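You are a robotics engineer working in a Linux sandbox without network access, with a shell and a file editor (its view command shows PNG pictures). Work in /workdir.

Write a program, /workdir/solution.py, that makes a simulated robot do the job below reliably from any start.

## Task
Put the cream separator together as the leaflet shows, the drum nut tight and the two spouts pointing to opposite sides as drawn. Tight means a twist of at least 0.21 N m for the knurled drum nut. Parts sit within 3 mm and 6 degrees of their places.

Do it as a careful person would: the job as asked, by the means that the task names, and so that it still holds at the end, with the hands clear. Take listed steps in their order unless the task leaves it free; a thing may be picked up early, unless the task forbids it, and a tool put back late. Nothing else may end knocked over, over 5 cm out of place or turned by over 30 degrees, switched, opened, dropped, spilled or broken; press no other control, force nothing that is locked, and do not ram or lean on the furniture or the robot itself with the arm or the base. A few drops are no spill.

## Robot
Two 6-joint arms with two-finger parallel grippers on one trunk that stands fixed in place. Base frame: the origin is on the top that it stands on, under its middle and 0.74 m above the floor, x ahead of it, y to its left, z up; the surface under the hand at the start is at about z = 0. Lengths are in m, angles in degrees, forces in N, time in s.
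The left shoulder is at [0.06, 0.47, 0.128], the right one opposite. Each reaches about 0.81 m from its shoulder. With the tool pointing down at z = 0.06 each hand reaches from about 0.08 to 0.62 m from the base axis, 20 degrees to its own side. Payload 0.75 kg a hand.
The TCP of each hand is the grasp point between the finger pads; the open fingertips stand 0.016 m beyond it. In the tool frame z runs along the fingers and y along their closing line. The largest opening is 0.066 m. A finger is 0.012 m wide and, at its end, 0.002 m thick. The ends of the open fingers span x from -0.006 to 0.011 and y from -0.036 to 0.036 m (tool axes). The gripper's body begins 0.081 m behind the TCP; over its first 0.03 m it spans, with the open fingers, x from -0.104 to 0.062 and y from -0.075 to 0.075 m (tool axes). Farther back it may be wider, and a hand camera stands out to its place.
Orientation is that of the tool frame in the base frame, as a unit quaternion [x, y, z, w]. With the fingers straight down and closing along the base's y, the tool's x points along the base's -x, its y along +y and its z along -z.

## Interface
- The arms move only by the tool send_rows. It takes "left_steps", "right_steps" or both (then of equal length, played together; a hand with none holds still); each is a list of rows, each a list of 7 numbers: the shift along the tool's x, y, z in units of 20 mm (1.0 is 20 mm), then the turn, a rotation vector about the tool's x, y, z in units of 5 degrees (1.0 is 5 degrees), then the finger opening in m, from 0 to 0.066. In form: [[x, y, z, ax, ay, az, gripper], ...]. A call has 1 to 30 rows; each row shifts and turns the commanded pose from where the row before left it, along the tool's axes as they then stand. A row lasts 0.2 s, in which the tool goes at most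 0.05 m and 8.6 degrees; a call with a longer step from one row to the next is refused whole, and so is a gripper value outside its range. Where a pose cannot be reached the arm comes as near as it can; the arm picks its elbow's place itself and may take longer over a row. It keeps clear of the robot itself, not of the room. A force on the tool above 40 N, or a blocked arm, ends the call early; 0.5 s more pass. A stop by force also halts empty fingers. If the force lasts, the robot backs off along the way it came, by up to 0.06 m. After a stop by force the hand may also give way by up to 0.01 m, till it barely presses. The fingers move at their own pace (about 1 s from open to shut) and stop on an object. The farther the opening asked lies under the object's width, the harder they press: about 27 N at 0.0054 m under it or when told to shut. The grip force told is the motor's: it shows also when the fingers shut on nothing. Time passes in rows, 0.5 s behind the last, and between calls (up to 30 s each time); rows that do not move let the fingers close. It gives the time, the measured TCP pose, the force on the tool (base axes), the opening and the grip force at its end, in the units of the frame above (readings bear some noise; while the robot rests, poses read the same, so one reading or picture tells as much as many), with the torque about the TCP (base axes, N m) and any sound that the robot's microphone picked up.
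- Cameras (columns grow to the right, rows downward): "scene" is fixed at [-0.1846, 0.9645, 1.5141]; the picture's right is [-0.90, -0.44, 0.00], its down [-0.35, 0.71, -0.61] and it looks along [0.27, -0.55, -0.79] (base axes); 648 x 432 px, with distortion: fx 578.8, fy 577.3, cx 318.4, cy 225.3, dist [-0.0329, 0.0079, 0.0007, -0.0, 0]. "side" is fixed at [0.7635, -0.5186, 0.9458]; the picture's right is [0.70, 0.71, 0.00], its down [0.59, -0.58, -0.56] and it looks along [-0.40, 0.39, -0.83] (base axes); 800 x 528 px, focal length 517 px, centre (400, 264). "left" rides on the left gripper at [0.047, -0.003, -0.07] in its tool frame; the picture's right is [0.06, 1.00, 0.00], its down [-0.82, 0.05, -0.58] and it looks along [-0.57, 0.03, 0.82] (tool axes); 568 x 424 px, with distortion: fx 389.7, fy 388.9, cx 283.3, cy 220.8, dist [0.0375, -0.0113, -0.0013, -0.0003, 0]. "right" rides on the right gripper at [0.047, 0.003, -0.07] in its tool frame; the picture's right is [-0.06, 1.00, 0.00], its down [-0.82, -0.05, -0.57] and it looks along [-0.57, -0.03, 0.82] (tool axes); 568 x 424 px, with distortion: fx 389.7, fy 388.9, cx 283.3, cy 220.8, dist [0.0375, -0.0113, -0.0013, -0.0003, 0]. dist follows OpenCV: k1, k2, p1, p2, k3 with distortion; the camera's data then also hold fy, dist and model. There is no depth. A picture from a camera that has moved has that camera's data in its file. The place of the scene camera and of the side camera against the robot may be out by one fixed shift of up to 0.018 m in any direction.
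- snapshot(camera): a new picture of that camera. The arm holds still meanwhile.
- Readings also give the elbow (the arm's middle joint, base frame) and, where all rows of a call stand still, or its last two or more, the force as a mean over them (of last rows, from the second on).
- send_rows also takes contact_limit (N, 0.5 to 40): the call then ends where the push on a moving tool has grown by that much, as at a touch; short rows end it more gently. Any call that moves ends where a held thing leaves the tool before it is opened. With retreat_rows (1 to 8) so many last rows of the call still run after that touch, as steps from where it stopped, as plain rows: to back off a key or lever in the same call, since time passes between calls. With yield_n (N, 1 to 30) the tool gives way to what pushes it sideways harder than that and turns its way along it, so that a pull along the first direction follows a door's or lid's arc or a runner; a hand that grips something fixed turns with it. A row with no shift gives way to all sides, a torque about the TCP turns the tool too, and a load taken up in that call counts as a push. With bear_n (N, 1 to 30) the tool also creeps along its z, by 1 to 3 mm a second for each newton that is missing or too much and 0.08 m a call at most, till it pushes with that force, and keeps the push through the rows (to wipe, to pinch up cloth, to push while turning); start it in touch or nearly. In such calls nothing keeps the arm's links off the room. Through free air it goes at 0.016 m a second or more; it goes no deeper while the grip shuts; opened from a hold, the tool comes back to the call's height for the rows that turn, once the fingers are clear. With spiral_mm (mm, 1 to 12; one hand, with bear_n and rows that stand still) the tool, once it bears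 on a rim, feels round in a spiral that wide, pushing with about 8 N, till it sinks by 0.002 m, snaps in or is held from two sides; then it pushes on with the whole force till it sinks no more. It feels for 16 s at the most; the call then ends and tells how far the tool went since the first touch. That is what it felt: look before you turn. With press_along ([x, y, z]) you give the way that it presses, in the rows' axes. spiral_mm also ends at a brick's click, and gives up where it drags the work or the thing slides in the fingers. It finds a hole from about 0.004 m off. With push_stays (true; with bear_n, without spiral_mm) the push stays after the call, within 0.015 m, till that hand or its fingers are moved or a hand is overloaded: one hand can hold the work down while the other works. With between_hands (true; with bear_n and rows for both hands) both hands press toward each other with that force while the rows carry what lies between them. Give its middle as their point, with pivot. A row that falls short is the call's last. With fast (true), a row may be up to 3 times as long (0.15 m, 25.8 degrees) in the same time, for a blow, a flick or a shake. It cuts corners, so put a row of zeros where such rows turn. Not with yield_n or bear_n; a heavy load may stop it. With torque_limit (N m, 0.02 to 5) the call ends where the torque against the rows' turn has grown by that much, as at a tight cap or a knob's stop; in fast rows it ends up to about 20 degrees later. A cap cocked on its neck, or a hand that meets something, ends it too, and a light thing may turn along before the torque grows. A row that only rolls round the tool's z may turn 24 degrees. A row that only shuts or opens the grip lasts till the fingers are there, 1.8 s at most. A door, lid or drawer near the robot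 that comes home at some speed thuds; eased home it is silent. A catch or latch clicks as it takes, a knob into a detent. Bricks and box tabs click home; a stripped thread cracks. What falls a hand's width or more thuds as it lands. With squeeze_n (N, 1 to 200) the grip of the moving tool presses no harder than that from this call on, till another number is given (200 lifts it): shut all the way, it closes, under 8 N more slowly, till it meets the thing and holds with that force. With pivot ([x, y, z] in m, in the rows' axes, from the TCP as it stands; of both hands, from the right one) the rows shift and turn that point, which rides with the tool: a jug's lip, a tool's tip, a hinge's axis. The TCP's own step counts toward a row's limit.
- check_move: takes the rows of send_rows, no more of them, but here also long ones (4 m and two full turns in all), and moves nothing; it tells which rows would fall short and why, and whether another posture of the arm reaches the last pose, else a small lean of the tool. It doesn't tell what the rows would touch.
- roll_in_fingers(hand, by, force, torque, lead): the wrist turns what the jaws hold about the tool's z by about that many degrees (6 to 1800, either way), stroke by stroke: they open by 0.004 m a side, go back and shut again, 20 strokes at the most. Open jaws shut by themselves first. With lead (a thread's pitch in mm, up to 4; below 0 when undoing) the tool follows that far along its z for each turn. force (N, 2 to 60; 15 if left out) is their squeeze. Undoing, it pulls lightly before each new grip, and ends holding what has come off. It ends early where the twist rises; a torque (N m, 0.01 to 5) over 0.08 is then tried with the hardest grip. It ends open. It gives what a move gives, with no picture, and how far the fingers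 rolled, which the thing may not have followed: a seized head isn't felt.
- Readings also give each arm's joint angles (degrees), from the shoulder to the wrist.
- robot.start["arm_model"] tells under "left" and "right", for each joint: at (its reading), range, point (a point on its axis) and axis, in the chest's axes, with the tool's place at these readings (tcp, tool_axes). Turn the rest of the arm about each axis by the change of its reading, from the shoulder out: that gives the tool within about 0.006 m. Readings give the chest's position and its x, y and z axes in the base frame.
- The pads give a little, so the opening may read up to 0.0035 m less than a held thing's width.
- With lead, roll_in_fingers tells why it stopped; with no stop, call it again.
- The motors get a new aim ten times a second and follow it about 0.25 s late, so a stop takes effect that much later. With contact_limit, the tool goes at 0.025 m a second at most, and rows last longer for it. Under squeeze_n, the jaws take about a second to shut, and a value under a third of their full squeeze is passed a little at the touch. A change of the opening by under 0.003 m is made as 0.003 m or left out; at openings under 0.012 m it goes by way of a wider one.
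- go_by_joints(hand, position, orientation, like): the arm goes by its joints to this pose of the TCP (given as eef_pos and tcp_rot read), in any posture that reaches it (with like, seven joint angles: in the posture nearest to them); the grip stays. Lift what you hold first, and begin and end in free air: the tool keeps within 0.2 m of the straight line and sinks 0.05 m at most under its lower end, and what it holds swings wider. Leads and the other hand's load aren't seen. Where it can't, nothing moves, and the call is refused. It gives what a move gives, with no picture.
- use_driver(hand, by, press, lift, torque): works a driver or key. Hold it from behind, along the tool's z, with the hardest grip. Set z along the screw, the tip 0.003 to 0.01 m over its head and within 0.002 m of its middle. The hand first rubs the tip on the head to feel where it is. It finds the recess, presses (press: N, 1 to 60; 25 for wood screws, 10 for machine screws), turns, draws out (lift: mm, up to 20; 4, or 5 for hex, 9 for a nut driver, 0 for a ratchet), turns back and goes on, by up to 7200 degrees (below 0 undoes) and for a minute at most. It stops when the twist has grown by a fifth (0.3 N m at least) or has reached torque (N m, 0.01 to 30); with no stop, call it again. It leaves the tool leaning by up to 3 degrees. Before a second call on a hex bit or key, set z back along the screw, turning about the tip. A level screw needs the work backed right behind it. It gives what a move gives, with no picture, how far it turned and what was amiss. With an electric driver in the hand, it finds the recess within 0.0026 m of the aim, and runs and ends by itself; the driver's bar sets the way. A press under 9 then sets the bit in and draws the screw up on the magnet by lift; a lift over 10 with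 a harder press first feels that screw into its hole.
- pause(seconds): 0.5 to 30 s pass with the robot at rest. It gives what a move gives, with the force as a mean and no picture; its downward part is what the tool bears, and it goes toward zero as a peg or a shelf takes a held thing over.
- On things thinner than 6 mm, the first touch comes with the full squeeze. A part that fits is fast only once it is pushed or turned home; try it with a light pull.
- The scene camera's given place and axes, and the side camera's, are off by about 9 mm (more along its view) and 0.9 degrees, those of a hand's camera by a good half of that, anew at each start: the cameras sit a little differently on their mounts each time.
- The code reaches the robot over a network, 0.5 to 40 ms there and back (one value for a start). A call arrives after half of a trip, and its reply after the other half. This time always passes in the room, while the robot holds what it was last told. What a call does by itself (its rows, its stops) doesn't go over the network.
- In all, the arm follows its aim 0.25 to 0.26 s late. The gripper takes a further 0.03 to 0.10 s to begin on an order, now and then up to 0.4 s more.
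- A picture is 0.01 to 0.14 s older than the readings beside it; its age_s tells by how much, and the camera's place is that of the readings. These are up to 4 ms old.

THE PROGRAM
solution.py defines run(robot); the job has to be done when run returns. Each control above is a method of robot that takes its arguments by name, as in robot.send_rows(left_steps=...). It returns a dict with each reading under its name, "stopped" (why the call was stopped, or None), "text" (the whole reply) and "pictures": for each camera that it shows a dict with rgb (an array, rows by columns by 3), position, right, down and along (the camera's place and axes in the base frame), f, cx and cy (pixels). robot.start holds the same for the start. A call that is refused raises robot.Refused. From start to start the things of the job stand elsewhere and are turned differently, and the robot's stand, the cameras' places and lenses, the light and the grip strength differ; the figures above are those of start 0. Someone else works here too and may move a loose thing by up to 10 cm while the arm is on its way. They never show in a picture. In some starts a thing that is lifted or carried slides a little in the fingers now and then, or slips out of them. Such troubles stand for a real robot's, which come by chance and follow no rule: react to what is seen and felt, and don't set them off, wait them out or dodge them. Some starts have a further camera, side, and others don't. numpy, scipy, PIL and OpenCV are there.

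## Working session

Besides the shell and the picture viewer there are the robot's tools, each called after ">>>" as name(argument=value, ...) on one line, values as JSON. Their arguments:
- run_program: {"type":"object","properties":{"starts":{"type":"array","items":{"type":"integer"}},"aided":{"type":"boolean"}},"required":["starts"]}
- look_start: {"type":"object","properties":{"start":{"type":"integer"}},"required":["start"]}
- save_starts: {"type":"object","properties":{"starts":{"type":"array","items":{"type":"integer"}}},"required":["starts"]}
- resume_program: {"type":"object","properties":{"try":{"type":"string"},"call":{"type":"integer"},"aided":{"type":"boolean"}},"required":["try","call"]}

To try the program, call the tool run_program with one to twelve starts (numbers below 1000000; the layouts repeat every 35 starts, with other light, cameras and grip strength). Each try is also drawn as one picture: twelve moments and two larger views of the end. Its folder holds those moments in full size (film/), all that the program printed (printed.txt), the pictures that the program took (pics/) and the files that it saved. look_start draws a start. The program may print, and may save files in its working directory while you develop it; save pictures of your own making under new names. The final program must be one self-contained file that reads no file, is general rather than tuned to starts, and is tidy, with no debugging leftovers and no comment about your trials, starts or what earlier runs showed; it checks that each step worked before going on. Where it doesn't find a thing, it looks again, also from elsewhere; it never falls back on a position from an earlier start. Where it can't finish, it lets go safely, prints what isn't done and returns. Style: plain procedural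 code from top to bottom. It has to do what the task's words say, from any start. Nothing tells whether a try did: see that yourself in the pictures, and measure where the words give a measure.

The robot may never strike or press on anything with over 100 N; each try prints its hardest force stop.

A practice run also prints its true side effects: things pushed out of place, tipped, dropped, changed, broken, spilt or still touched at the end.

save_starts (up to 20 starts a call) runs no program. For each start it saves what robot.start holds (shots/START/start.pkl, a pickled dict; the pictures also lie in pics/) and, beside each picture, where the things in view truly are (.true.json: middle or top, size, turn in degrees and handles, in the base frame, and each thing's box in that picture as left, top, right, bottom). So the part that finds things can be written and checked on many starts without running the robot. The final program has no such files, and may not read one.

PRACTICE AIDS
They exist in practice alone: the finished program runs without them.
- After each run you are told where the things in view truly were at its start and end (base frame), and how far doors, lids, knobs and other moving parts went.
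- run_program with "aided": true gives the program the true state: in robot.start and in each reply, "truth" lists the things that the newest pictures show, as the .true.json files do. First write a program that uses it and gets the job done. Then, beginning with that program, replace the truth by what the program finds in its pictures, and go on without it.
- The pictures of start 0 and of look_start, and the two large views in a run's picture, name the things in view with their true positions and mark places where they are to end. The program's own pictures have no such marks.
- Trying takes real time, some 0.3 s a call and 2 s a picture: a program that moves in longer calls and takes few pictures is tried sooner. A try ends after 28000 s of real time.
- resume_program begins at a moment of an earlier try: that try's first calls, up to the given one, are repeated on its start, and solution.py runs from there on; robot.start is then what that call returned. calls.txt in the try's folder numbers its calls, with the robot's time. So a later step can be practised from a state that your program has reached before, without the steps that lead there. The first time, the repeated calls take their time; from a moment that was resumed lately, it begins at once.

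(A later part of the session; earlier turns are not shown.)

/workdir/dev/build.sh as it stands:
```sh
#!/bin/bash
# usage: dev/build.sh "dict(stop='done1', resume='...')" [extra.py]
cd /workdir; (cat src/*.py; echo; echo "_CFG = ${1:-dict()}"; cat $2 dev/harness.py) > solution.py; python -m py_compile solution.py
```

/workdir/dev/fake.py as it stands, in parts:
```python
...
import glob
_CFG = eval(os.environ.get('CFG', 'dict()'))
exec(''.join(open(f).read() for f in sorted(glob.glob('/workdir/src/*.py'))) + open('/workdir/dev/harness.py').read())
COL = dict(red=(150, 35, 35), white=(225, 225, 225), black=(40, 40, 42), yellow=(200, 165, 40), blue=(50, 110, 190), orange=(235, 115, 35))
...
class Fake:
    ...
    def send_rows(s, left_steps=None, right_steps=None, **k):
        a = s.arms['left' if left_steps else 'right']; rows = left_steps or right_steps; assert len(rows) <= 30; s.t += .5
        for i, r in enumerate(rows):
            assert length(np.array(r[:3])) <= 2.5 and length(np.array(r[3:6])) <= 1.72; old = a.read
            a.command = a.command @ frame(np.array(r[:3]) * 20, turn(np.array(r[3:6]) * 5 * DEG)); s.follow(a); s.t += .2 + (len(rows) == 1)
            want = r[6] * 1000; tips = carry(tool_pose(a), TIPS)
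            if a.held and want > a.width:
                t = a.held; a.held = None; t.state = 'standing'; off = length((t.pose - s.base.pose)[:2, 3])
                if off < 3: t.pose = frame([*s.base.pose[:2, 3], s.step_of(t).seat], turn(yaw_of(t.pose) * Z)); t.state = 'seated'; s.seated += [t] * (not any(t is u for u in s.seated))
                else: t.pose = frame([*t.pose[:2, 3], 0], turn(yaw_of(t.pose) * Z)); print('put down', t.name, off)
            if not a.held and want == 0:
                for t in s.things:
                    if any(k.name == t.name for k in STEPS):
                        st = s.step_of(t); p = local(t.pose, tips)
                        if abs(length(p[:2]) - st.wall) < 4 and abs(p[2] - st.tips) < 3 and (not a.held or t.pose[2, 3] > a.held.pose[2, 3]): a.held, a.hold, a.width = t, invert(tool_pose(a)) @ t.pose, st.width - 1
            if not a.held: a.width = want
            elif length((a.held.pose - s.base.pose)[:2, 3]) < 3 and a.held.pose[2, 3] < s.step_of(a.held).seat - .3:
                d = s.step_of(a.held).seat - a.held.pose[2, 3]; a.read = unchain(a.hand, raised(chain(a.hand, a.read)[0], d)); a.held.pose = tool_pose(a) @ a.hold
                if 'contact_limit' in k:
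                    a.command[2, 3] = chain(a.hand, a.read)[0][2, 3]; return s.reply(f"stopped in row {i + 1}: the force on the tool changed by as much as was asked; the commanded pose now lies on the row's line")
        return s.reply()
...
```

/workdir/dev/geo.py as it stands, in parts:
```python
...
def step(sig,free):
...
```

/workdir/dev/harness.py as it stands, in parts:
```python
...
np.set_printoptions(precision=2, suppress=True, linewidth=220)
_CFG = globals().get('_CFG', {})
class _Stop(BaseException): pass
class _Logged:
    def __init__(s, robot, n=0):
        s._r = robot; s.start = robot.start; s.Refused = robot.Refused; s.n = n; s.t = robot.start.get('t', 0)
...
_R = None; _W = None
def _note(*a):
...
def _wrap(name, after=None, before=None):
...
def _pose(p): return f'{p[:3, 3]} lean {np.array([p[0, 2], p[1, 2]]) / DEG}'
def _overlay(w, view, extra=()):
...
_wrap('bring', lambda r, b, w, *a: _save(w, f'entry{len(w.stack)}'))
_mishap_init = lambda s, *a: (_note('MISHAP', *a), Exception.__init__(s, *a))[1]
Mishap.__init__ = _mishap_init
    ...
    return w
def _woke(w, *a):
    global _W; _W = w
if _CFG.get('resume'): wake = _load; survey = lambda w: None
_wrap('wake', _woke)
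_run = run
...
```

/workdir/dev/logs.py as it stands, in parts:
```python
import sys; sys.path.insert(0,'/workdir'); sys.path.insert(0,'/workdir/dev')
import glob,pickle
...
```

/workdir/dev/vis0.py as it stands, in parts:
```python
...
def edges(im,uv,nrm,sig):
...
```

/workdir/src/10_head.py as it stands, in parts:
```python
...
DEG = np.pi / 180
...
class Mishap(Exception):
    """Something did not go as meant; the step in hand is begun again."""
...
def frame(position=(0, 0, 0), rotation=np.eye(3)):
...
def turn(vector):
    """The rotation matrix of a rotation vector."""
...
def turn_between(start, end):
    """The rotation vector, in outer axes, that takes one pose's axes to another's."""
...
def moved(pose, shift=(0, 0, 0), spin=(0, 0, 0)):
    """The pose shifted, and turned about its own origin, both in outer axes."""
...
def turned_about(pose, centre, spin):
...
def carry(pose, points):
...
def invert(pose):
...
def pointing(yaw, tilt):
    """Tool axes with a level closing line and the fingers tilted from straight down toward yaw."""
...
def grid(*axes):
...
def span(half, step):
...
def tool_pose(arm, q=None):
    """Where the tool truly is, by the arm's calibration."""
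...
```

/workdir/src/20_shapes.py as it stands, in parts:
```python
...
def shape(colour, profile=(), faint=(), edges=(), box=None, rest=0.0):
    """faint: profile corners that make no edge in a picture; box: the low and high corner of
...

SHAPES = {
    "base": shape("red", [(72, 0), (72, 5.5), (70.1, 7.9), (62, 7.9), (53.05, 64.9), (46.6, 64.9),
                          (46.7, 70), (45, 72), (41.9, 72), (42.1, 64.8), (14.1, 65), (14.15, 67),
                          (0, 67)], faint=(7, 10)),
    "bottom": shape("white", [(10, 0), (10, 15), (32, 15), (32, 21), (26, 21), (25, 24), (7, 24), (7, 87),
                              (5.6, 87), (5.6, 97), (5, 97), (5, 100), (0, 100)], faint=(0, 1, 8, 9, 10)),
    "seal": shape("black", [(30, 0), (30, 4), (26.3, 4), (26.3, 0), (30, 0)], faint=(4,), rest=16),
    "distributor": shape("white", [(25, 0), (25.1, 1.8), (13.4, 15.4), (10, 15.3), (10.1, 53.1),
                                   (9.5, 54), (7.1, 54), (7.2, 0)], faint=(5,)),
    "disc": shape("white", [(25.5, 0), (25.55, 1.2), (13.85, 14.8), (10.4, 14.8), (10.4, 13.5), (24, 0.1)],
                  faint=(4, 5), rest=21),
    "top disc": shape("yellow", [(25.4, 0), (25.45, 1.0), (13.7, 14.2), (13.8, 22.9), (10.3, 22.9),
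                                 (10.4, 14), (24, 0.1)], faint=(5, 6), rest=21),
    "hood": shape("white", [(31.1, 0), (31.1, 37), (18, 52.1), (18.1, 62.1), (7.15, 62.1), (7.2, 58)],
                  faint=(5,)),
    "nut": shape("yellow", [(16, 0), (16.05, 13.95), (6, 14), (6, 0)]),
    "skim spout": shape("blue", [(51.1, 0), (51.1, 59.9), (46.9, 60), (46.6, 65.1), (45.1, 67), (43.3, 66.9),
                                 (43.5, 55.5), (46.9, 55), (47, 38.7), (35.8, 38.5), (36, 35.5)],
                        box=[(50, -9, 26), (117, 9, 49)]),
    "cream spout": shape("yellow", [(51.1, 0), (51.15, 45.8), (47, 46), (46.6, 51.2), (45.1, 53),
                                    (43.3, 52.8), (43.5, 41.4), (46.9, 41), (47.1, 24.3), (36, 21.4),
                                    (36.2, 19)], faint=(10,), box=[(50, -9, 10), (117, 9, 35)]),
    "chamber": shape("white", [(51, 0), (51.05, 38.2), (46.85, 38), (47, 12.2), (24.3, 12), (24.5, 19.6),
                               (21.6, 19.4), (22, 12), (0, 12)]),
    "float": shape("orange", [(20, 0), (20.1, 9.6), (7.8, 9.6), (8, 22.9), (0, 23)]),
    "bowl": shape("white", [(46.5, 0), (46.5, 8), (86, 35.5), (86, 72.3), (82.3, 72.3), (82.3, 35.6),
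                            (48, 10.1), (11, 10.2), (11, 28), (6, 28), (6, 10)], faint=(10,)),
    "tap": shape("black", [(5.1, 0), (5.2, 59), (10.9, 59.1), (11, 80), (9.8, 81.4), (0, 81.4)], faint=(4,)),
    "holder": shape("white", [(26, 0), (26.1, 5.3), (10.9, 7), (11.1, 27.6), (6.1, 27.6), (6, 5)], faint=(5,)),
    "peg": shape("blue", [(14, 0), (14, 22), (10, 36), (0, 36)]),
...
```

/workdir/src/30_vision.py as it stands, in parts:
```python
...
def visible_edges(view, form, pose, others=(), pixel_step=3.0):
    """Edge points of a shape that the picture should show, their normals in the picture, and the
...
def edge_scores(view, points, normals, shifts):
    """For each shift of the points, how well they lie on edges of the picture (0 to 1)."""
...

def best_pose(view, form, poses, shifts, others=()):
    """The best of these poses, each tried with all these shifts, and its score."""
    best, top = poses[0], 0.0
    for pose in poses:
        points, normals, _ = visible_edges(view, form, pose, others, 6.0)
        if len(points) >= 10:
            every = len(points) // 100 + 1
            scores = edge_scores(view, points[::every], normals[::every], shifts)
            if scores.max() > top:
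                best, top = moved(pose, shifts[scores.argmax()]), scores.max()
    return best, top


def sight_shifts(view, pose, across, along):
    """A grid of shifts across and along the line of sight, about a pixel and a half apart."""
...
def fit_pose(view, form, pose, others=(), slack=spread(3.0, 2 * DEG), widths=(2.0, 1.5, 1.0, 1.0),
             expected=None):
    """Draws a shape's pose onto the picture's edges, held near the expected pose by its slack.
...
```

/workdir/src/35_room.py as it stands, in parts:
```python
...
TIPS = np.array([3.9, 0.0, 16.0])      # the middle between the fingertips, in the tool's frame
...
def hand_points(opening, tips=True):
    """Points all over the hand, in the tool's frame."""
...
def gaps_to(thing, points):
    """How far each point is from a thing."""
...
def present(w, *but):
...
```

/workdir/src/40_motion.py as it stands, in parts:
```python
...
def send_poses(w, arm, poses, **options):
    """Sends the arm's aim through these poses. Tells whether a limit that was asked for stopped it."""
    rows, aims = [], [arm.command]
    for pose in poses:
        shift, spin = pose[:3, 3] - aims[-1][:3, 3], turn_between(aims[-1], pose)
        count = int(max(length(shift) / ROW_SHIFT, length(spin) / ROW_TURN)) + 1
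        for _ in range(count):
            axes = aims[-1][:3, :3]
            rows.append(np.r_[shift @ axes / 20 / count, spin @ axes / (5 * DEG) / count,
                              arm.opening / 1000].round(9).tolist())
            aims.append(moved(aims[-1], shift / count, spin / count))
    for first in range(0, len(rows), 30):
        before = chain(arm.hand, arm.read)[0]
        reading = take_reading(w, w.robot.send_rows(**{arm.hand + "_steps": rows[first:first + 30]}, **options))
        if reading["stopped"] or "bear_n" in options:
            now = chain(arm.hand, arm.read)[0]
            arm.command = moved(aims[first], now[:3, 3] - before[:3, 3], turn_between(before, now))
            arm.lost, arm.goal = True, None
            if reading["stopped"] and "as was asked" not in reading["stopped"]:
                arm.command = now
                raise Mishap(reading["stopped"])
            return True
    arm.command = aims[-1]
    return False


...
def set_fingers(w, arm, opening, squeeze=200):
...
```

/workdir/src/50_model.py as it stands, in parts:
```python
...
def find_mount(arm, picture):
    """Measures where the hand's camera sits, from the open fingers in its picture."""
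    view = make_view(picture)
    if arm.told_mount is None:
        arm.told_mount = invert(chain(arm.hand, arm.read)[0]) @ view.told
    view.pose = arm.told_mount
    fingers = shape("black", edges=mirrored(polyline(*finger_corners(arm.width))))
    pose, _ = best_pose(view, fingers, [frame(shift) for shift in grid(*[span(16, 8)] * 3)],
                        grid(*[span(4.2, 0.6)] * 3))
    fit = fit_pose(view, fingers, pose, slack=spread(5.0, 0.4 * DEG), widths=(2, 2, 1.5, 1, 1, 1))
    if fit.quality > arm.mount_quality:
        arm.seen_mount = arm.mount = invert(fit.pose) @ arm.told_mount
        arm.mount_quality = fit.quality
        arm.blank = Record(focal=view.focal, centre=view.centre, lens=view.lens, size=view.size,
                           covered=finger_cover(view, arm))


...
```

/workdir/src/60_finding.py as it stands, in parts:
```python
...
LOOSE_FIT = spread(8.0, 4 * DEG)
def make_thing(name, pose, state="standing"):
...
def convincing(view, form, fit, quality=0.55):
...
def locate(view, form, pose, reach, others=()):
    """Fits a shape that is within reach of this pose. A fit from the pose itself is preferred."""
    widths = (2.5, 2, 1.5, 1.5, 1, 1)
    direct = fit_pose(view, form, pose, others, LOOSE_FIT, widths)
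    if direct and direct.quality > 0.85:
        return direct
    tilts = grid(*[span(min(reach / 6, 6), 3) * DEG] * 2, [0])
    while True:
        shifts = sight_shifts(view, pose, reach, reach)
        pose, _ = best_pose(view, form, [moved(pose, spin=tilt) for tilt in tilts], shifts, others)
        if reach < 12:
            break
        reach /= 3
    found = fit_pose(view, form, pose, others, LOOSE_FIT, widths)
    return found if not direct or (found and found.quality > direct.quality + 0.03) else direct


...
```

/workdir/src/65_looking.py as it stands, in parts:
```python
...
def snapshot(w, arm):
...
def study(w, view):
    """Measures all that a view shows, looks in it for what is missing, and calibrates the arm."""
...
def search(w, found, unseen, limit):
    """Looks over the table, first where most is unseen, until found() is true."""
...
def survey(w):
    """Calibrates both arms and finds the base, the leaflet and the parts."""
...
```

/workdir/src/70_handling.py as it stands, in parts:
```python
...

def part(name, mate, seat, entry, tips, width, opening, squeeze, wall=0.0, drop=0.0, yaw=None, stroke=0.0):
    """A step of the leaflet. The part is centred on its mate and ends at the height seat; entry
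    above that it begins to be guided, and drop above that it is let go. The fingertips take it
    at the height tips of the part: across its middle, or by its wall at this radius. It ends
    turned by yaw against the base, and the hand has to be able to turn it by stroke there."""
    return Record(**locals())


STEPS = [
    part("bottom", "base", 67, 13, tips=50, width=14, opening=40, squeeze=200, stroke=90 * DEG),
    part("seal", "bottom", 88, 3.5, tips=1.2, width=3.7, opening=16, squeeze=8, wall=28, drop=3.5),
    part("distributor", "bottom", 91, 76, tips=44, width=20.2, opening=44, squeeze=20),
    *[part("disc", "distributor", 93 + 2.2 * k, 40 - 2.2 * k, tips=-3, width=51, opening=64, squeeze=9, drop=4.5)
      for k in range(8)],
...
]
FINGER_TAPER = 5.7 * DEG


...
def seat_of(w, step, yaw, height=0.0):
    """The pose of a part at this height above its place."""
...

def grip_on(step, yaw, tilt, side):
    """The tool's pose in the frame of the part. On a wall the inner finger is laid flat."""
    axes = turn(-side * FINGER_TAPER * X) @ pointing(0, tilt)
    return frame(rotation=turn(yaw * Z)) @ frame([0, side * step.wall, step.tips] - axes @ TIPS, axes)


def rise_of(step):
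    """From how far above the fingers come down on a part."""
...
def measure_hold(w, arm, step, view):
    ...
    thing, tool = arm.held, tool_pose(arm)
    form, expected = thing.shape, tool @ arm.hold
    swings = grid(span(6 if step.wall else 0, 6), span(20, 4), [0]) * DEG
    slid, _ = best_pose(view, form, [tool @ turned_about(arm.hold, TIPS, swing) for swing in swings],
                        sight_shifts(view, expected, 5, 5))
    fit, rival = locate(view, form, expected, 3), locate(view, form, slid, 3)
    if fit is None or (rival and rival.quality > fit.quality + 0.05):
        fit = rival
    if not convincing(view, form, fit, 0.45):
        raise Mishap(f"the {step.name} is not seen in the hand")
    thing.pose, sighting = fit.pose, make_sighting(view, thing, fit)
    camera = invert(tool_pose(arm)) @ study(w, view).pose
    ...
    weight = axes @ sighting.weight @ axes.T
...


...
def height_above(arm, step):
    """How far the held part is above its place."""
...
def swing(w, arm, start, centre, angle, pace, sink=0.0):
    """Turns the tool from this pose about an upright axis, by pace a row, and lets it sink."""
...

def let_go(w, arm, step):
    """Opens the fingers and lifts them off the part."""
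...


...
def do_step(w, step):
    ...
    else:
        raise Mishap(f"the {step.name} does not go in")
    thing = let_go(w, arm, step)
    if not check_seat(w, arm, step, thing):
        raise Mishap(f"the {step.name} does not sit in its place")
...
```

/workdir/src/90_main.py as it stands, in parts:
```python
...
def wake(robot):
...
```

```bash
cd /workdir && cat > dev/ed.py <<'E'
def sub(f,a,b):
    f='/workdir/'+f; s=open(f).read(); assert s.count(a)==1,(f,s.count(a),a); open(f,'w').write(s.replace(a,b))
def redo(f,name,text):
    import re
    f='/workdir/'+f; s=open(f).read(); m=re.search(r'^def '+name+r'\(.*?(?=^\S|\Z)',s[:],re.S|re.M)
    a=s.index('def '+name+'(') if s.startswith('def '+name+'(') else s.index('\ndef '+name+'(')+1
    m=re.search(r'\n\n\n(?=\S)',s[a:]); b=a+m.start() if m else len(s.rstrip('\n'))
    open(f,'w').write(s[:a]+text.strip('\n')+s[b:] if text.strip() else s[:a-3]+s[b:])
E
python - <<'E'
import sys; sys.path.insert(0,'/workdir/dev')
from ed import *
s=open('/workdir/src/20_shapes.py').read(); a=s.index('SHAPES = {'); b=s.index('    "holder"')
s=s[:a]+'''SHAPES = {
    "base": shape("red", [(72.1, 0), (72.1, 6), (70.1, 8), (62, 8), (53, 65), (46.6, 65), (46.6, 70),
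                          (44.8, 72), (42, 72), (42.1, 65), (14, 65), (14, 67), (0, 67)], faint=(7, 10)),
    "bottom": shape("white", [(10, 0), (10, 15), (32, 15), (32, 21), (26, 21), (25, 24), (7, 24), (7, 87),
                              (5.8, 87), (5.8, 97), (5, 97), (5, 100), (0, 100)], faint=(0, 1, 8, 9, 10)),
    "seal": shape("black", [(30, 0), (30, 4), (26.3, 4), (26.3, 0), (30, 0)], faint=(4,), rest=16),
    "distributor": shape("white", [(25, 0), (25, 1.8), (13.4, 15.4), (10, 15.3), (10, 53), (9.4, 54),
                                   (7.3, 54), (7.3, 0)], faint=(5,)),
    "disc": shape("white", [(25.5, 0), (25.5, 1.1), (13.85, 14.6), (10.5, 14.6), (10.5, 13.5), (24, 0.1)],
                  faint=(4, 5), rest=21),
    "top disc": shape("yellow", [(25.5, 0), (25.5, 1.1), (13.8, 14.2), (13.8, 22.8), (10.4, 22.8),
                                 (10.4, 14), (24, 0.1)], faint=(5, 6), rest=21),
    "hood": shape("white", [(31.05, 0), (31.05, 37), (18, 52), (18, 62), (7.4, 62), (7.4, 58)], faint=(5,)),
    "nut": shape("yellow", [(16, 0), (16, 14), (6.25, 14), (6.25, 0)]),
    "skim spout": shape("blue", [(51, 0), (51, 60), (46.7, 60), (46.5, 65), (44.9, 67), (43.3, 67),
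                                 (43.5, 55.5), (47, 55), (47, 38.5), (36, 38.4), (36, 35.5)],
                        box=[(50, -9, 26), (117, 9, 49)]),
    "cream spout": shape("yellow", [(51, 0), (51, 46), (46.7, 46), (46.5, 51), (44.9, 53), (43.3, 53),
                                    (43.5, 41.5), (47, 41), (47, 24.3), (36, 22.5), (36, 19)], faint=(10,),
                         box=[(50, -9, 10), (117, 9, 35)]),
    "chamber": shape("white", [(51, 0), (51, 38), (47, 38), (47, 12), (24.4, 12), (24.4, 19.4), (21.7, 19.4),
                               (21.7, 12), (0, 12)]),
    "float": shape("orange", [(20, 0), (20, 9.6), (7.9, 9.6), (7.9, 22.9), (0, 22.9)]),
    "bowl": shape("white", [(46.5, 0), (46.5, 8), (85.9, 35.3), (85.9, 72.1), (82.3, 72.1), (82.3, 35.4),
                            (48, 10.1), (11, 10.1), (11, 28), (6, 28), (6, 10)], faint=(10,)),
    "tap": shape("black", [(5.4, 0), (5.4, 59), (11, 59), (11, 80), (9.8, 81.3), (0, 81.3)], faint=(4,)),
'''+s[b:]
open('/workdir/src/20_shapes.py','w').write(s)

redo('src/30_vision.py','best_pose','''
def ranked_poses(view, form, poses, shifts, others=()):
    """These poses, each with the best of these shifts, in the order of how well they lie on edges."""
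    ranked = []
    for pose in poses:
        points, normals, _ = visible_edges(view, form, pose, others, 6.0)
        every = len(points) // 100 + 1
        scores = edge_scores(view, points[::every], normals[::every], shifts) if len(points) >= 10 else None
        ranked.append((0.0, pose) if scores is None else (scores.max(), moved(pose, shifts[scores.argmax()])))
    return [pose for _, pose in sorted(ranked, key=lambda entry: -entry[0])]
''')
sub('src/50_model.py','''    pose, _ = best_pose(view, fingers, [frame(shift) for shift in grid(*[span(16, 8)] * 3)],
                        grid(*[span(4.2, 0.6)] * 3))
''','''    pose = ranked_poses(view, fingers, [frame(shift) for shift in grid(*[span(16, 8)] * 3)],
                        grid(*[span(4.2, 0.6)] * 3))[0]
''')
sub('src/60_finding.py','pose, _ = best_pose(view, form, [moved(pose, spin=tilt) for tilt in tilts], shifts, others)','pose = ranked_poses(view, form, [moved(pose, spin=tilt) for tilt in tilts], shifts, others)[0]')
sub('src/70_handling.py','''    form, expected = thing.shape, tool @ arm.hold
    swings = grid(span(6 if step.wall else 0, 6), span(20, 4), [0]) * DEG
    slid, _ = best_pose(view, form, [tool @ turned_about(arm.hold, TIPS, swing) for swing in swings],
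                        sight_shifts(view, expected, 5, 5))
    fit, rival = locate(view, form, expected, 3), locate(view, form, slid, 3)
    if fit is None or (rival and rival.quality > fit.quality + 0.05):
        fit = rival
    if not convincing(view, form, fit, 0.45):
''','''    form, expected = thing.shape, tool @ arm.hold
    fit = locate(view, form, expected, 3)
    if not convincing(view, form, fit, 0.85):
        sideways = span(8 if step.wall else 0, 4)
        swung = [tool @ turned_about(arm.hold, TIPS, swing) for swing in grid(sideways, span(24, 4), sideways) * DEG]
        rivals = [fit_pose(view, form, pose, (), LOOSE_FIT, (4, 4, 3, 2, 1.5, 1.5, 1, 1))
                  for pose in ranked_poses(view, form, swung, sight_shifts(view, expected, 5, 5))[:8]]
        fit = max(filter(None, [fit, *rivals]), key=lambda rival: rival.quality + 0.04 * (rival is fit), default=None)
    if not convincing(view, form, fit, 0.45):
''')
redo('src/70_handling.py','grip_on','''
def grip_on(step, yaw, tilt, side):
    """The tool's pose in the frame of the part. Tilted fingers meet a wall a little behind their tips."""
    axes = pointing(0, tilt)
    tips = np.array([6 * np.sin(tilt) if step.wall else 0, side * step.wall, step.tips])
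    return frame(rotation=turn(yaw * Z)) @ frame(tips - axes @ TIPS, axes)
''')
sub('src/70_handling.py','FINGER_TAPER = 5.7 * DEG\n','TIGHT = 0.33                           # N m, with a margin for the friction in the wrist\nPITCH = 2.0\n')
sub('src/40_motion.py','''            if reading["stopped"] and "as was asked" not in reading["stopped"]:
''','''            if not {"contact_limit", "bear_n"} & set(options):
''')
sub('src/70_handling.py','''def let_go(w, arm, step):''','''def screw_down(w, arm, step):
    """Turns the nut on, stroke by stroke, until it sits on the hood and is tight. The fingers
    slip on it before the twist can harm the thread."""
    nut, grip, height = arm.held, invert(arm.hold), height_above(arm, step)
    centre, angle = seat_of(w, step, 0)[:3, 3], step.stroke / 2
    for _ in range(30):
        sink = PITCH * angle / (360 * DEG)
        swing(w, arm, seat_of(w, step, w.plan.seat_yaw + angle - step.stroke / 2, height - 0.5) @ grip,
              centre, -angle, 7 * DEG, sink)
        twist, angle, grip = arm.twist / np.cos(w.plan.tilt), step.stroke, w.plan.grip
        set_fingers(w, arm, step.opening)
        swing(w, arm, seat_of(w, step, w.plan.seat_yaw - angle / 2, height) @ grip, centre, angle, 8 * DEG)
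        height = measure_height(w, arm, step, nut, height - sink)
        if height < 1.5 and abs(twist) > TIGHT:
            return
        set_fingers(w, arm, 0, step.squeeze)


def measure_height(w, arm, step, thing, height):
    """How far the part between the open fingers is above its place."""
    view, thing.pose = snapshot(w, arm), seat_of(w, step, w.plan.seat_yaw, height)
    study(w, view)
    fit = locate(view, thing.shape, thing.pose, 3)
    if not convincing(view, thing.shape, fit, 0.45):
        raise Mishap(f"the {step.name} is not seen")
    thing.pose = fit.pose
    return fit.pose[2, 3] - step.seat


def let_go(w, arm, step):''')
sub('src/70_handling.py','''    thing = let_go(w, arm, step)
''','''    if step.name == "nut":
        screw_down(w, arm, step)
    thing = let_go(w, arm, step)
''')
sub('dev/harness.py','''_mishap_init =''','''_wrap('swing', lambda r, b, w, arm, start, centre, angle, *a: _note('  swing', round(angle / DEG), 'twist', arm.twist, 'F', _R.last[arm.hand + '_force'], 'M', _R.last[arm.hand + '_moment'], 'w', arm.width, 'lag', turn_between(turned_about(start, centre, angle * Z), tool_pose(arm)) / DEG, (tool_pose(arm) - turned_about(start, centre, angle * Z))[:3, 3]))
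_wrap('measure_height', lambda r, b, w, arm, step, thing, h: (_note('  height', h, '->', r, _pose(moved(thing.pose, -w.base.pose[:3, 3]))), _overlay(w, w.views[-1], [(thing.shape, thing.pose, '', (255, 0, 255), thing)])))
_mishap_init =''')
sub('dev/harness.py','''_CFG = globals().get('_CFG', {})
''','''_CFG = globals().get('_CFG', {})
_CFG.update(_CFG.get('per', {}).get(int(''.join(c for c in _os.getcwd().split('start')[-1].split('fake')[-1] if c.isdigit()) or -1), {}))
if 'only' in _CFG: STEPS_ALL = list(STEPS)
''')
sub('dev/harness.py','''def _woke(w, *a):''','''def _thin(r, b, w):
    if 'only' in _CFG:
        STEPS[:] = [s for s in STEPS if s.name in _CFG['only']]
        for t in present(w):
            if t.state == 'standing' and t.name not in _CFG['only']: t.hits += 5
        _weed = globals()['weed']
def _woke(w, *a):''')
sub('dev/harness.py','''_wrap('wake', _woke)''','''_wrap('wake', _woke); _wrap('survey', _thin)''')
E
grep -n "def weed" -A12 src/65_looking.py | head -14
```

```text
33:def weed(w):
34-    """Drops the things that were seen by mistake, or twice, or have turned up elsewhere."""
35-    standing = [thing for thing in present(w, w.base) if thing.state == "standing"]
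36-    for thing in sorted(standing, key=lambda thing: thing.hits):
37-        kin = [other for other in present(w, thing) if other.name == thing.name]
38-        surplus = sum(other.hits > 1.2 and not other.misses for other in kin) >= max(
39-            sum(step.name == thing.name for step in STEPS), 1)
40-        if (thing.misses > 1.1 * thing.hits or (surplus and (thing.misses or thing.hits < 1.2))
41-                or any(other.state == "standing" and overlap(thing, other) for other in kin)):
42-            thing.state = "gone"
43-
44-
45-def study(w, view):
```

```bash
cd /workdir && python - <<'E'
import sys; sys.path.insert(0,'/workdir/dev')
from ed import *
s=open('dev/harness.py').read(); a=s.index('def _thin'); b=s.index('def _woke')
s=s[:a]+'''if 'only' in _CFG:
    def experiment(robot):
        w = wake(robot); survey(w)
        for step in STEPS[_CFG['only'][0] + len(w.stack):_CFG['only'][1]]: do_step(w, step)
'''+s[b:]
s=s.replace("; _wrap('survey', _thin)","").replace("if 'only' in _CFG: STEPS_ALL = list(STEPS)\n","")
open('dev/harness.py','w').write(s)
E
time CFG="dict(per={0:dict(only=(14,20)),13:dict(only=(14,20)),16:dict(only=(14,20)),18:dict(only=(14,20)),25:dict(only=(14,20)),30:dict(only=(14,20))})" bash -c 'for k in 0 13 16 18 25 30; do python dev/fake.py $k 2>&1 | tail -4; grep -E "PLAN|MISH" /tmp/fake$k/notes.txt | cut -c1-150; done'
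```

```text
Mishap: the seal is out of reach

calls 70 t 112.0 cpu 26 steps 1
0 closest (7.2, 55)
47 73 PLAN bottom [ 163. -176.    0.] ('right', 'tilt', 21, 'pick', 75, 'place', 52, 'cost', 1.4) cpu 0.23
70 112 PLAN seal [247.  18.  16.] None cpu 1.06
70 112 MISHAP the seal is out of reach
Mishap: the seal is out of reach

calls 98 t 163.7 cpu 36 steps 1
13 closest (7.5, 85)
76 123 PLAN bottom [ 142. -115.    0.] ('right', 'tilt', 7, 'pick', 75, 'place', 49, 'cost', 1.1) cpu 0.29
98 164 PLAN seal [ 272. -142.   16.] None cpu 1.15
98 164 MISHAP the seal is out of reach
Mishap: the seal is out of reach

calls 71 t 122.0 cpu 31 steps 1
16 closest (6.4, 57)
49 81 PLAN bottom [116. -29.   0.] ('right', 'tilt', 7, 'pick', 120, 'place', 49, 'cost', 0.8) cpu 0.35
71 122 PLAN seal [232. -55.  16.] None cpu 1.11
71 122 MISHAP the seal is out of reach
Mishap: the seal is out of reach

calls 70 t 114.4 cpu 31 steps 1
18 closest (7.1, 57)
48 73 PLAN bottom [170.  72.   0.] ('right', 'tilt', 7, 'pick', 75, 'place', 49, 'cost', 1.1) cpu 0.33
70 114 PLAN seal [ 231. -105.   16.] None cpu 1.06
70 114 MISHAP the seal is out of reach
Mishap: the seal is out of reach

calls 64 t 101.6 cpu 26 steps 1
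25 closest (7.0, 50)
42 65 PLAN bottom [148. 148.   0.] ('left', 'tilt', 14, 'pick', -75, 'place', -52, 'cost', 1.1) cpu 0.25
64 102 PLAN seal [270.  88.  16.] None cpu 0.89
64 102 MISHAP the seal is out of reach
Mishap: the seal is out of reach

calls 66 t 103.3 cpu 24 steps 1
30 closest (6.8, 53)
45 69 PLAN bottom [452. 123.   0.] ('right', 'tilt', 42, 'pick', 60, 'place', 49, 'cost', 4.9) cpu 0.23
66 103 PLAN seal [340.  32.  16.] None cpu 0.95
66 103 MISHAP the seal is out of reach
real	2m25.411s
user	2m52.987s
sys	0m1.695s
```

```bash
cd /workdir && cat > /tmp/a.py <<'E'
import sys; sys.path.insert(0,'/workdir/dev')
from logs import *
step=STEPS[1]; b=make_thing('bottom',frame([0,0,67])); base=make_thing('base',frame())
for t in range(28,64,7):
    g=grip_on(step,0,t*DEG,1); r=[]
    for op in (3.7,11.7):
        P=carry(frame([0,0,88+step.drop])@g,hand_points(op,False)); gp=gaps_to(b,P); hi=P[:,2]>105
        r+=[gp[hi].min(),gp[~hi].min(),gaps_to(base,P).min()]
    P=carry(frame([0,0,16])@g,hand_points(16,False))
    print(t,np.array(r),'pick floor',P[:,2].min().round(1),'own',gaps_to(make_thing('seal',frame([0,0,16])),P).min())
E
python /tmp/a.py; python dev/mont.py dev/v/m.png 2 900 runs/016_start13/ov/0074.jpg runs/016_start13/ov/0072.jpg; ls runs/016_start13/film
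```

```text
28 [ 0.    9.   28.89  0.    8.5  28.1 ] pick floor 24.4 own 7.096899
35 [ 0.    7.5  27.39  0.    7.5  26.6 ] pick floor 22.8 own 6.1922493
42 [ 4.    5.5  25.39  1.5   5.5  24.6 ] pick floor 21.2 own 5.6969
49 [ 7.    4.   23.89  4.    4.   23.1 ] pick floor 19.6 own 3.89845
56 [ 9.    2.5  22.39  5.5   2.5  21.6 ] pick floor 13.2 own 3.0
63 [10.5   0.5  20.39  7.    0.5  19.6 ] pick floor 0.9 own 0.0
00_0s.png
01_12s.png
02_23s.png
03_41s.png
04_61s.png
05_74s.png
06_84s.png
07_99s.png
08_115s.png
09_132s.png
10_149s.png
11_162s.png
```

View /workdir/dev/v/m.png

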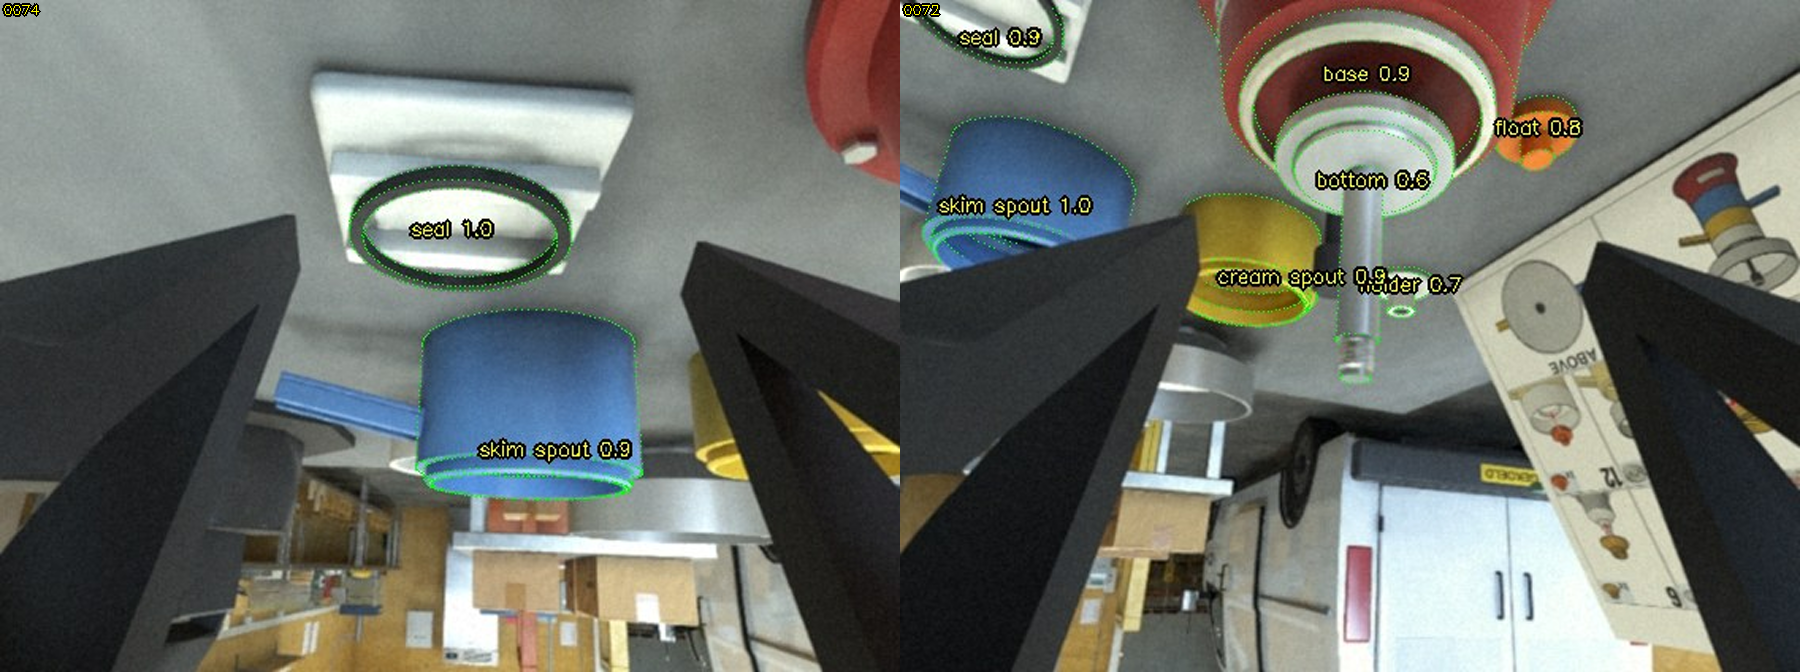

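```bash
cd /workdir && python - <<'E'
import sys; sys.path.insert(0,'/workdir/dev')
from ed import *
sub('src/70_handling.py','''wall=0.0, drop=0.0, yaw=None, stroke=0.0):''','''shut=0.0, wall=0.0, drop=0.0, yaw=None, stroke=0.0):''')
sub('src/70_handling.py','''tips=1.2, width=3.7, opening=16, squeeze=8, wall=28, drop=3.5),''','''tips=-0.5, width=57, opening=66, squeeze=200, shut=56.5, drop=4),''')
sub('src/70_handling.py','''    set_fingers(w, arm, 0, step.squeeze)
    if not gripping''','''    set_fingers(w, arm, step.shut, step.squeeze)
    if not gripping''')
sub('dev/harness.py',"""_CFG.update(_CFG.get('per', {}).get(int(''.join(c for c in _os.getcwd().split('start')[-1].split('fake')[-1] if c.isdigit()) or -1), {}))""",
"""_CFG.update(_CFG.get('per', {}).get(int(''.join(c for c in _os.environ.get('LAY', _os.getcwd().split('start')[-1]) if c.isdigit()) or -1), {}))""")
sub('dev/fake.py',"_CFG = eval(","os.environ['LAY'] = sys.argv[1]\n_CFG = eval(")
sub('dev/fake.py',"if not a.held and want == 0:","if not a.held and want < 57 and want < a.width and len(rows) == 1:")
E
cat > dev/e3.py <<'E'
_mh = measure_hold
def measure_hold(w, arm, step, view):
    if step.name == 'seal':
        study(w, view); arm.held.pose = tool_pose(arm) @ arm.hold
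        return Record(quality=0, share=0, unbiased=arm.held.pose)
    return _mh(w, arm, step, view)
E
time CFG="dict(per={0:dict(only=(14,20)),13:dict(only=(14,20)),16:dict(only=(14,20)),18:dict(only=(14,20)),25:dict(only=(14,20)),30:dict(only=(14,20))})" bash -c 'for k in 0 13 16 18 25 30; do echo $k; done | xargs -P2 -I{} sh -c "python dev/fake.py {} 2>&1 | tail -4 > /tmp/f{}.txt"; for k in 0 13 16 18 25 30; do cat /tmp/f$k.txt; grep -E "PLAN|MISH" /tmp/fake$k/notes.txt | cut -c1-150; done'
```

```text
calls 155 t 266.7 cpu 49 steps 6
0 closest (0.0, 130)
47 73 PLAN skim spout [ 410. -201.    0.] ('right', 'tilt', 7, 'pick', -64, 'place', 122, 'cost', 1.6) cpu 0.23
65 108 PLAN cream spout [ 263. -435.    0.] ('right', 'tilt', 14, 'pick', 13, 'place', 12, 'cost', 1.1) cpu 0.23
80 133 PLAN chamber [  78. -301.    0.] ('right', 'tilt', 21, 'pick', 90, 'place', 32, 'cost', 1.8) cpu 0.36
96 160 PLAN float [526.  37.   0.] ('left', 'tilt', 35, 'pick', -90, 'place', -55, 'cost', 5.4) cpu 0.33
114 192 PLAN bowl [ 558. -479.    0.] ('right', 'tilt', 28, 'pick', -15, 'place', 32, 'cost', 2.2) cpu 0.31
135 233 PLAN tap [ 535. -119.    0.] ('right', 'tilt', 35, 'pick', 75, 'place', 52, 'cost', 3.9) cpu 0.17
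Mishap: the bowl is not found

calls 207 t 331.8 cpu 72 steps 4
13 closest (6.4, 131)
76 123 PLAN skim spout [ 296. -284.    0.] ('right', 'tilt', 0, 'pick', 55, 'place', -21, 'cost', 1.2) cpu 0.26
94 153 PLAN cream spout [ 429. -289.    0.] ('right', 'tilt', 7, 'pick', 30, 'place', 29, 'cost', 0.4) cpu 0.27
109 177 PLAN chamber [ 259. -425.    0.] ('right', 'tilt', 7, 'pick', 0, 'place', 9, 'cost', 0.8) cpu 0.51
125 204 PLAN float [ 519. -104.    0.] ('right', 'tilt', 21, 'pick', 105, 'place', 49, 'cost', 3.1) cpu 0.37
207 332 MISHAP the bowl is not found
calls 146 t 249.5 cpu 54 steps 6
16 closest (0.0, 123)
49 81 PLAN skim spout [ 248. -240.    0.] ('right', 'tilt', 0, 'pick', 137, 'place', -21, 'cost', 1.2) cpu 0.25
66 113 PLAN cream spout [ 435. -198.    0.] ('right', 'tilt', 7, 'pick', 14, 'place', 29, 'cost', 0.5) cpu 0.27
82 137 PLAN chamber [ 238. -509.    0.] ('right', 'tilt', 7, 'pick', -30, 'place', -1, 'cost', 0.9) cpu 0.49
97 163 PLAN float [ 638. -350.    0.] ('right', 'tilt', 7, 'pick', 15, 'place', 49, 'cost', 9.5) cpu 0.54
112 190 PLAN bowl [ 554. -504.    0.] ('right', 'tilt', 14, 'pick', -15, 'place', 9, 'cost', 0.8) cpu 0.34
128 219 PLAN tap [ 583. -350.    0.] ('right', 'tilt', 28, 'pick', 15, 'place', 49, 'cost', 2.1) cpu 0.13
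Mishap: there is no clear way

calls 101 t 171.5 cpu 44 steps 3
18 closest (7.1, 88)
48 73 PLAN skim spout [ 319. -265.    0.] ('right', 'tilt', 0, 'pick', -58, 'place', 119, 'cost', 1.9) cpu 0.25
67 111 PLAN cream spout [ 450. -244.    0.] ('right', 'tilt', 0, 'pick', 69, 'place', -21, 'cost', 1.0) cpu 0.25
82 136 PLAN chamber [ 307. -500.    0.] ('right', 'tilt', 7, 'pick', -15, 'place', 9, 'cost', 0.8) cpu 0.47
99 166 PLAN float [504. -86.   0.] ('right', 'tilt', 42, 'pick', 90, 'place', 49, 'cost', 10.8) cpu 0.72
101 172 MISHAP there is no clear way
calls 152 t 257.6 cpu 52 steps 6
25 closest (0.0, 126)
42 65 PLAN skim spout [ 172. -163.    0.] ('left', 'tilt', 21, 'pick', -117, 'place', -32, 'cost', 1.6) cpu 0.23
59 94 PLAN cream spout [ 417. -101.    0.] ('right', 'tilt', 28, 'pick', 49, 'place', 35, 'cost', 2.3) cpu 0.25
77 123 PLAN chamber [ 225. -346.    0.] ('right', 'tilt', 28, 'pick', 15, 'place', 35, 'cost', 2.9) cpu 0.3
93 150 PLAN float [539.  33.   0.] ('left', 'tilt', 35, 'pick', -90, 'place', -52, 'cost', 6.4) cpu 0.45
113 186 PLAN bowl [ 436. -417.    0.] ('right', 'tilt', 35, 'pick', 30, 'place', 25, 'cost', 4.0) cpu 0.3
131 222 PLAN tap [233. -18.   0.] ('left', 'tilt', 35, 'pick', -75, 'place', -52, 'cost', 3.3) cpu 0.16
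calls 141 t 233.2 cpu 47 steps 6
30 closest (0.0, 118)
45 69 PLAN skim spout [ 189. -294.    0.] ('right', 'tilt', 0, 'pick', -18, 'place', 109, 'cost', 0.9) cpu 0.27
62 99 PLAN cream spout [ 397. -193.    0.] ('right', 'tilt', 7, 'pick', 17, 'place', 19, 'cost', 0.5) cpu 0.28
77 123 PLAN chamber [ 229. -560.    0.] ('right', 'tilt', 7, 'pick', -15, 'place', 99, 'cost', 0.9) cpu 0.49
92 149 PLAN float [ 539. -112.    0.] ('right', 'tilt', 21, 'pick', 90, 'place', 49, 'cost', 2.5) cpu 0.29
107 173 PLAN bowl [ 494. -491.    0.] ('right', 'tilt', 14, 'pick', -15, 'place', 9, 'cost', 0.8) cpu 0.35
123 202 PLAN tap [ 664. -336.    0.] ('right', 'tilt', 28, 'pick', 15, 'place', 49, 'cost', 2.2) cpu 0.13
real	2m46.959s
user	5m17.250s
sys	0m2.476s
```

```bash
cd /workdir && dev/build.sh "dict(stop='done14', per={16:dict(only=(14,20)),30:dict(only=(14,20))})" dev/e3.py
```

```text
(no output)
```

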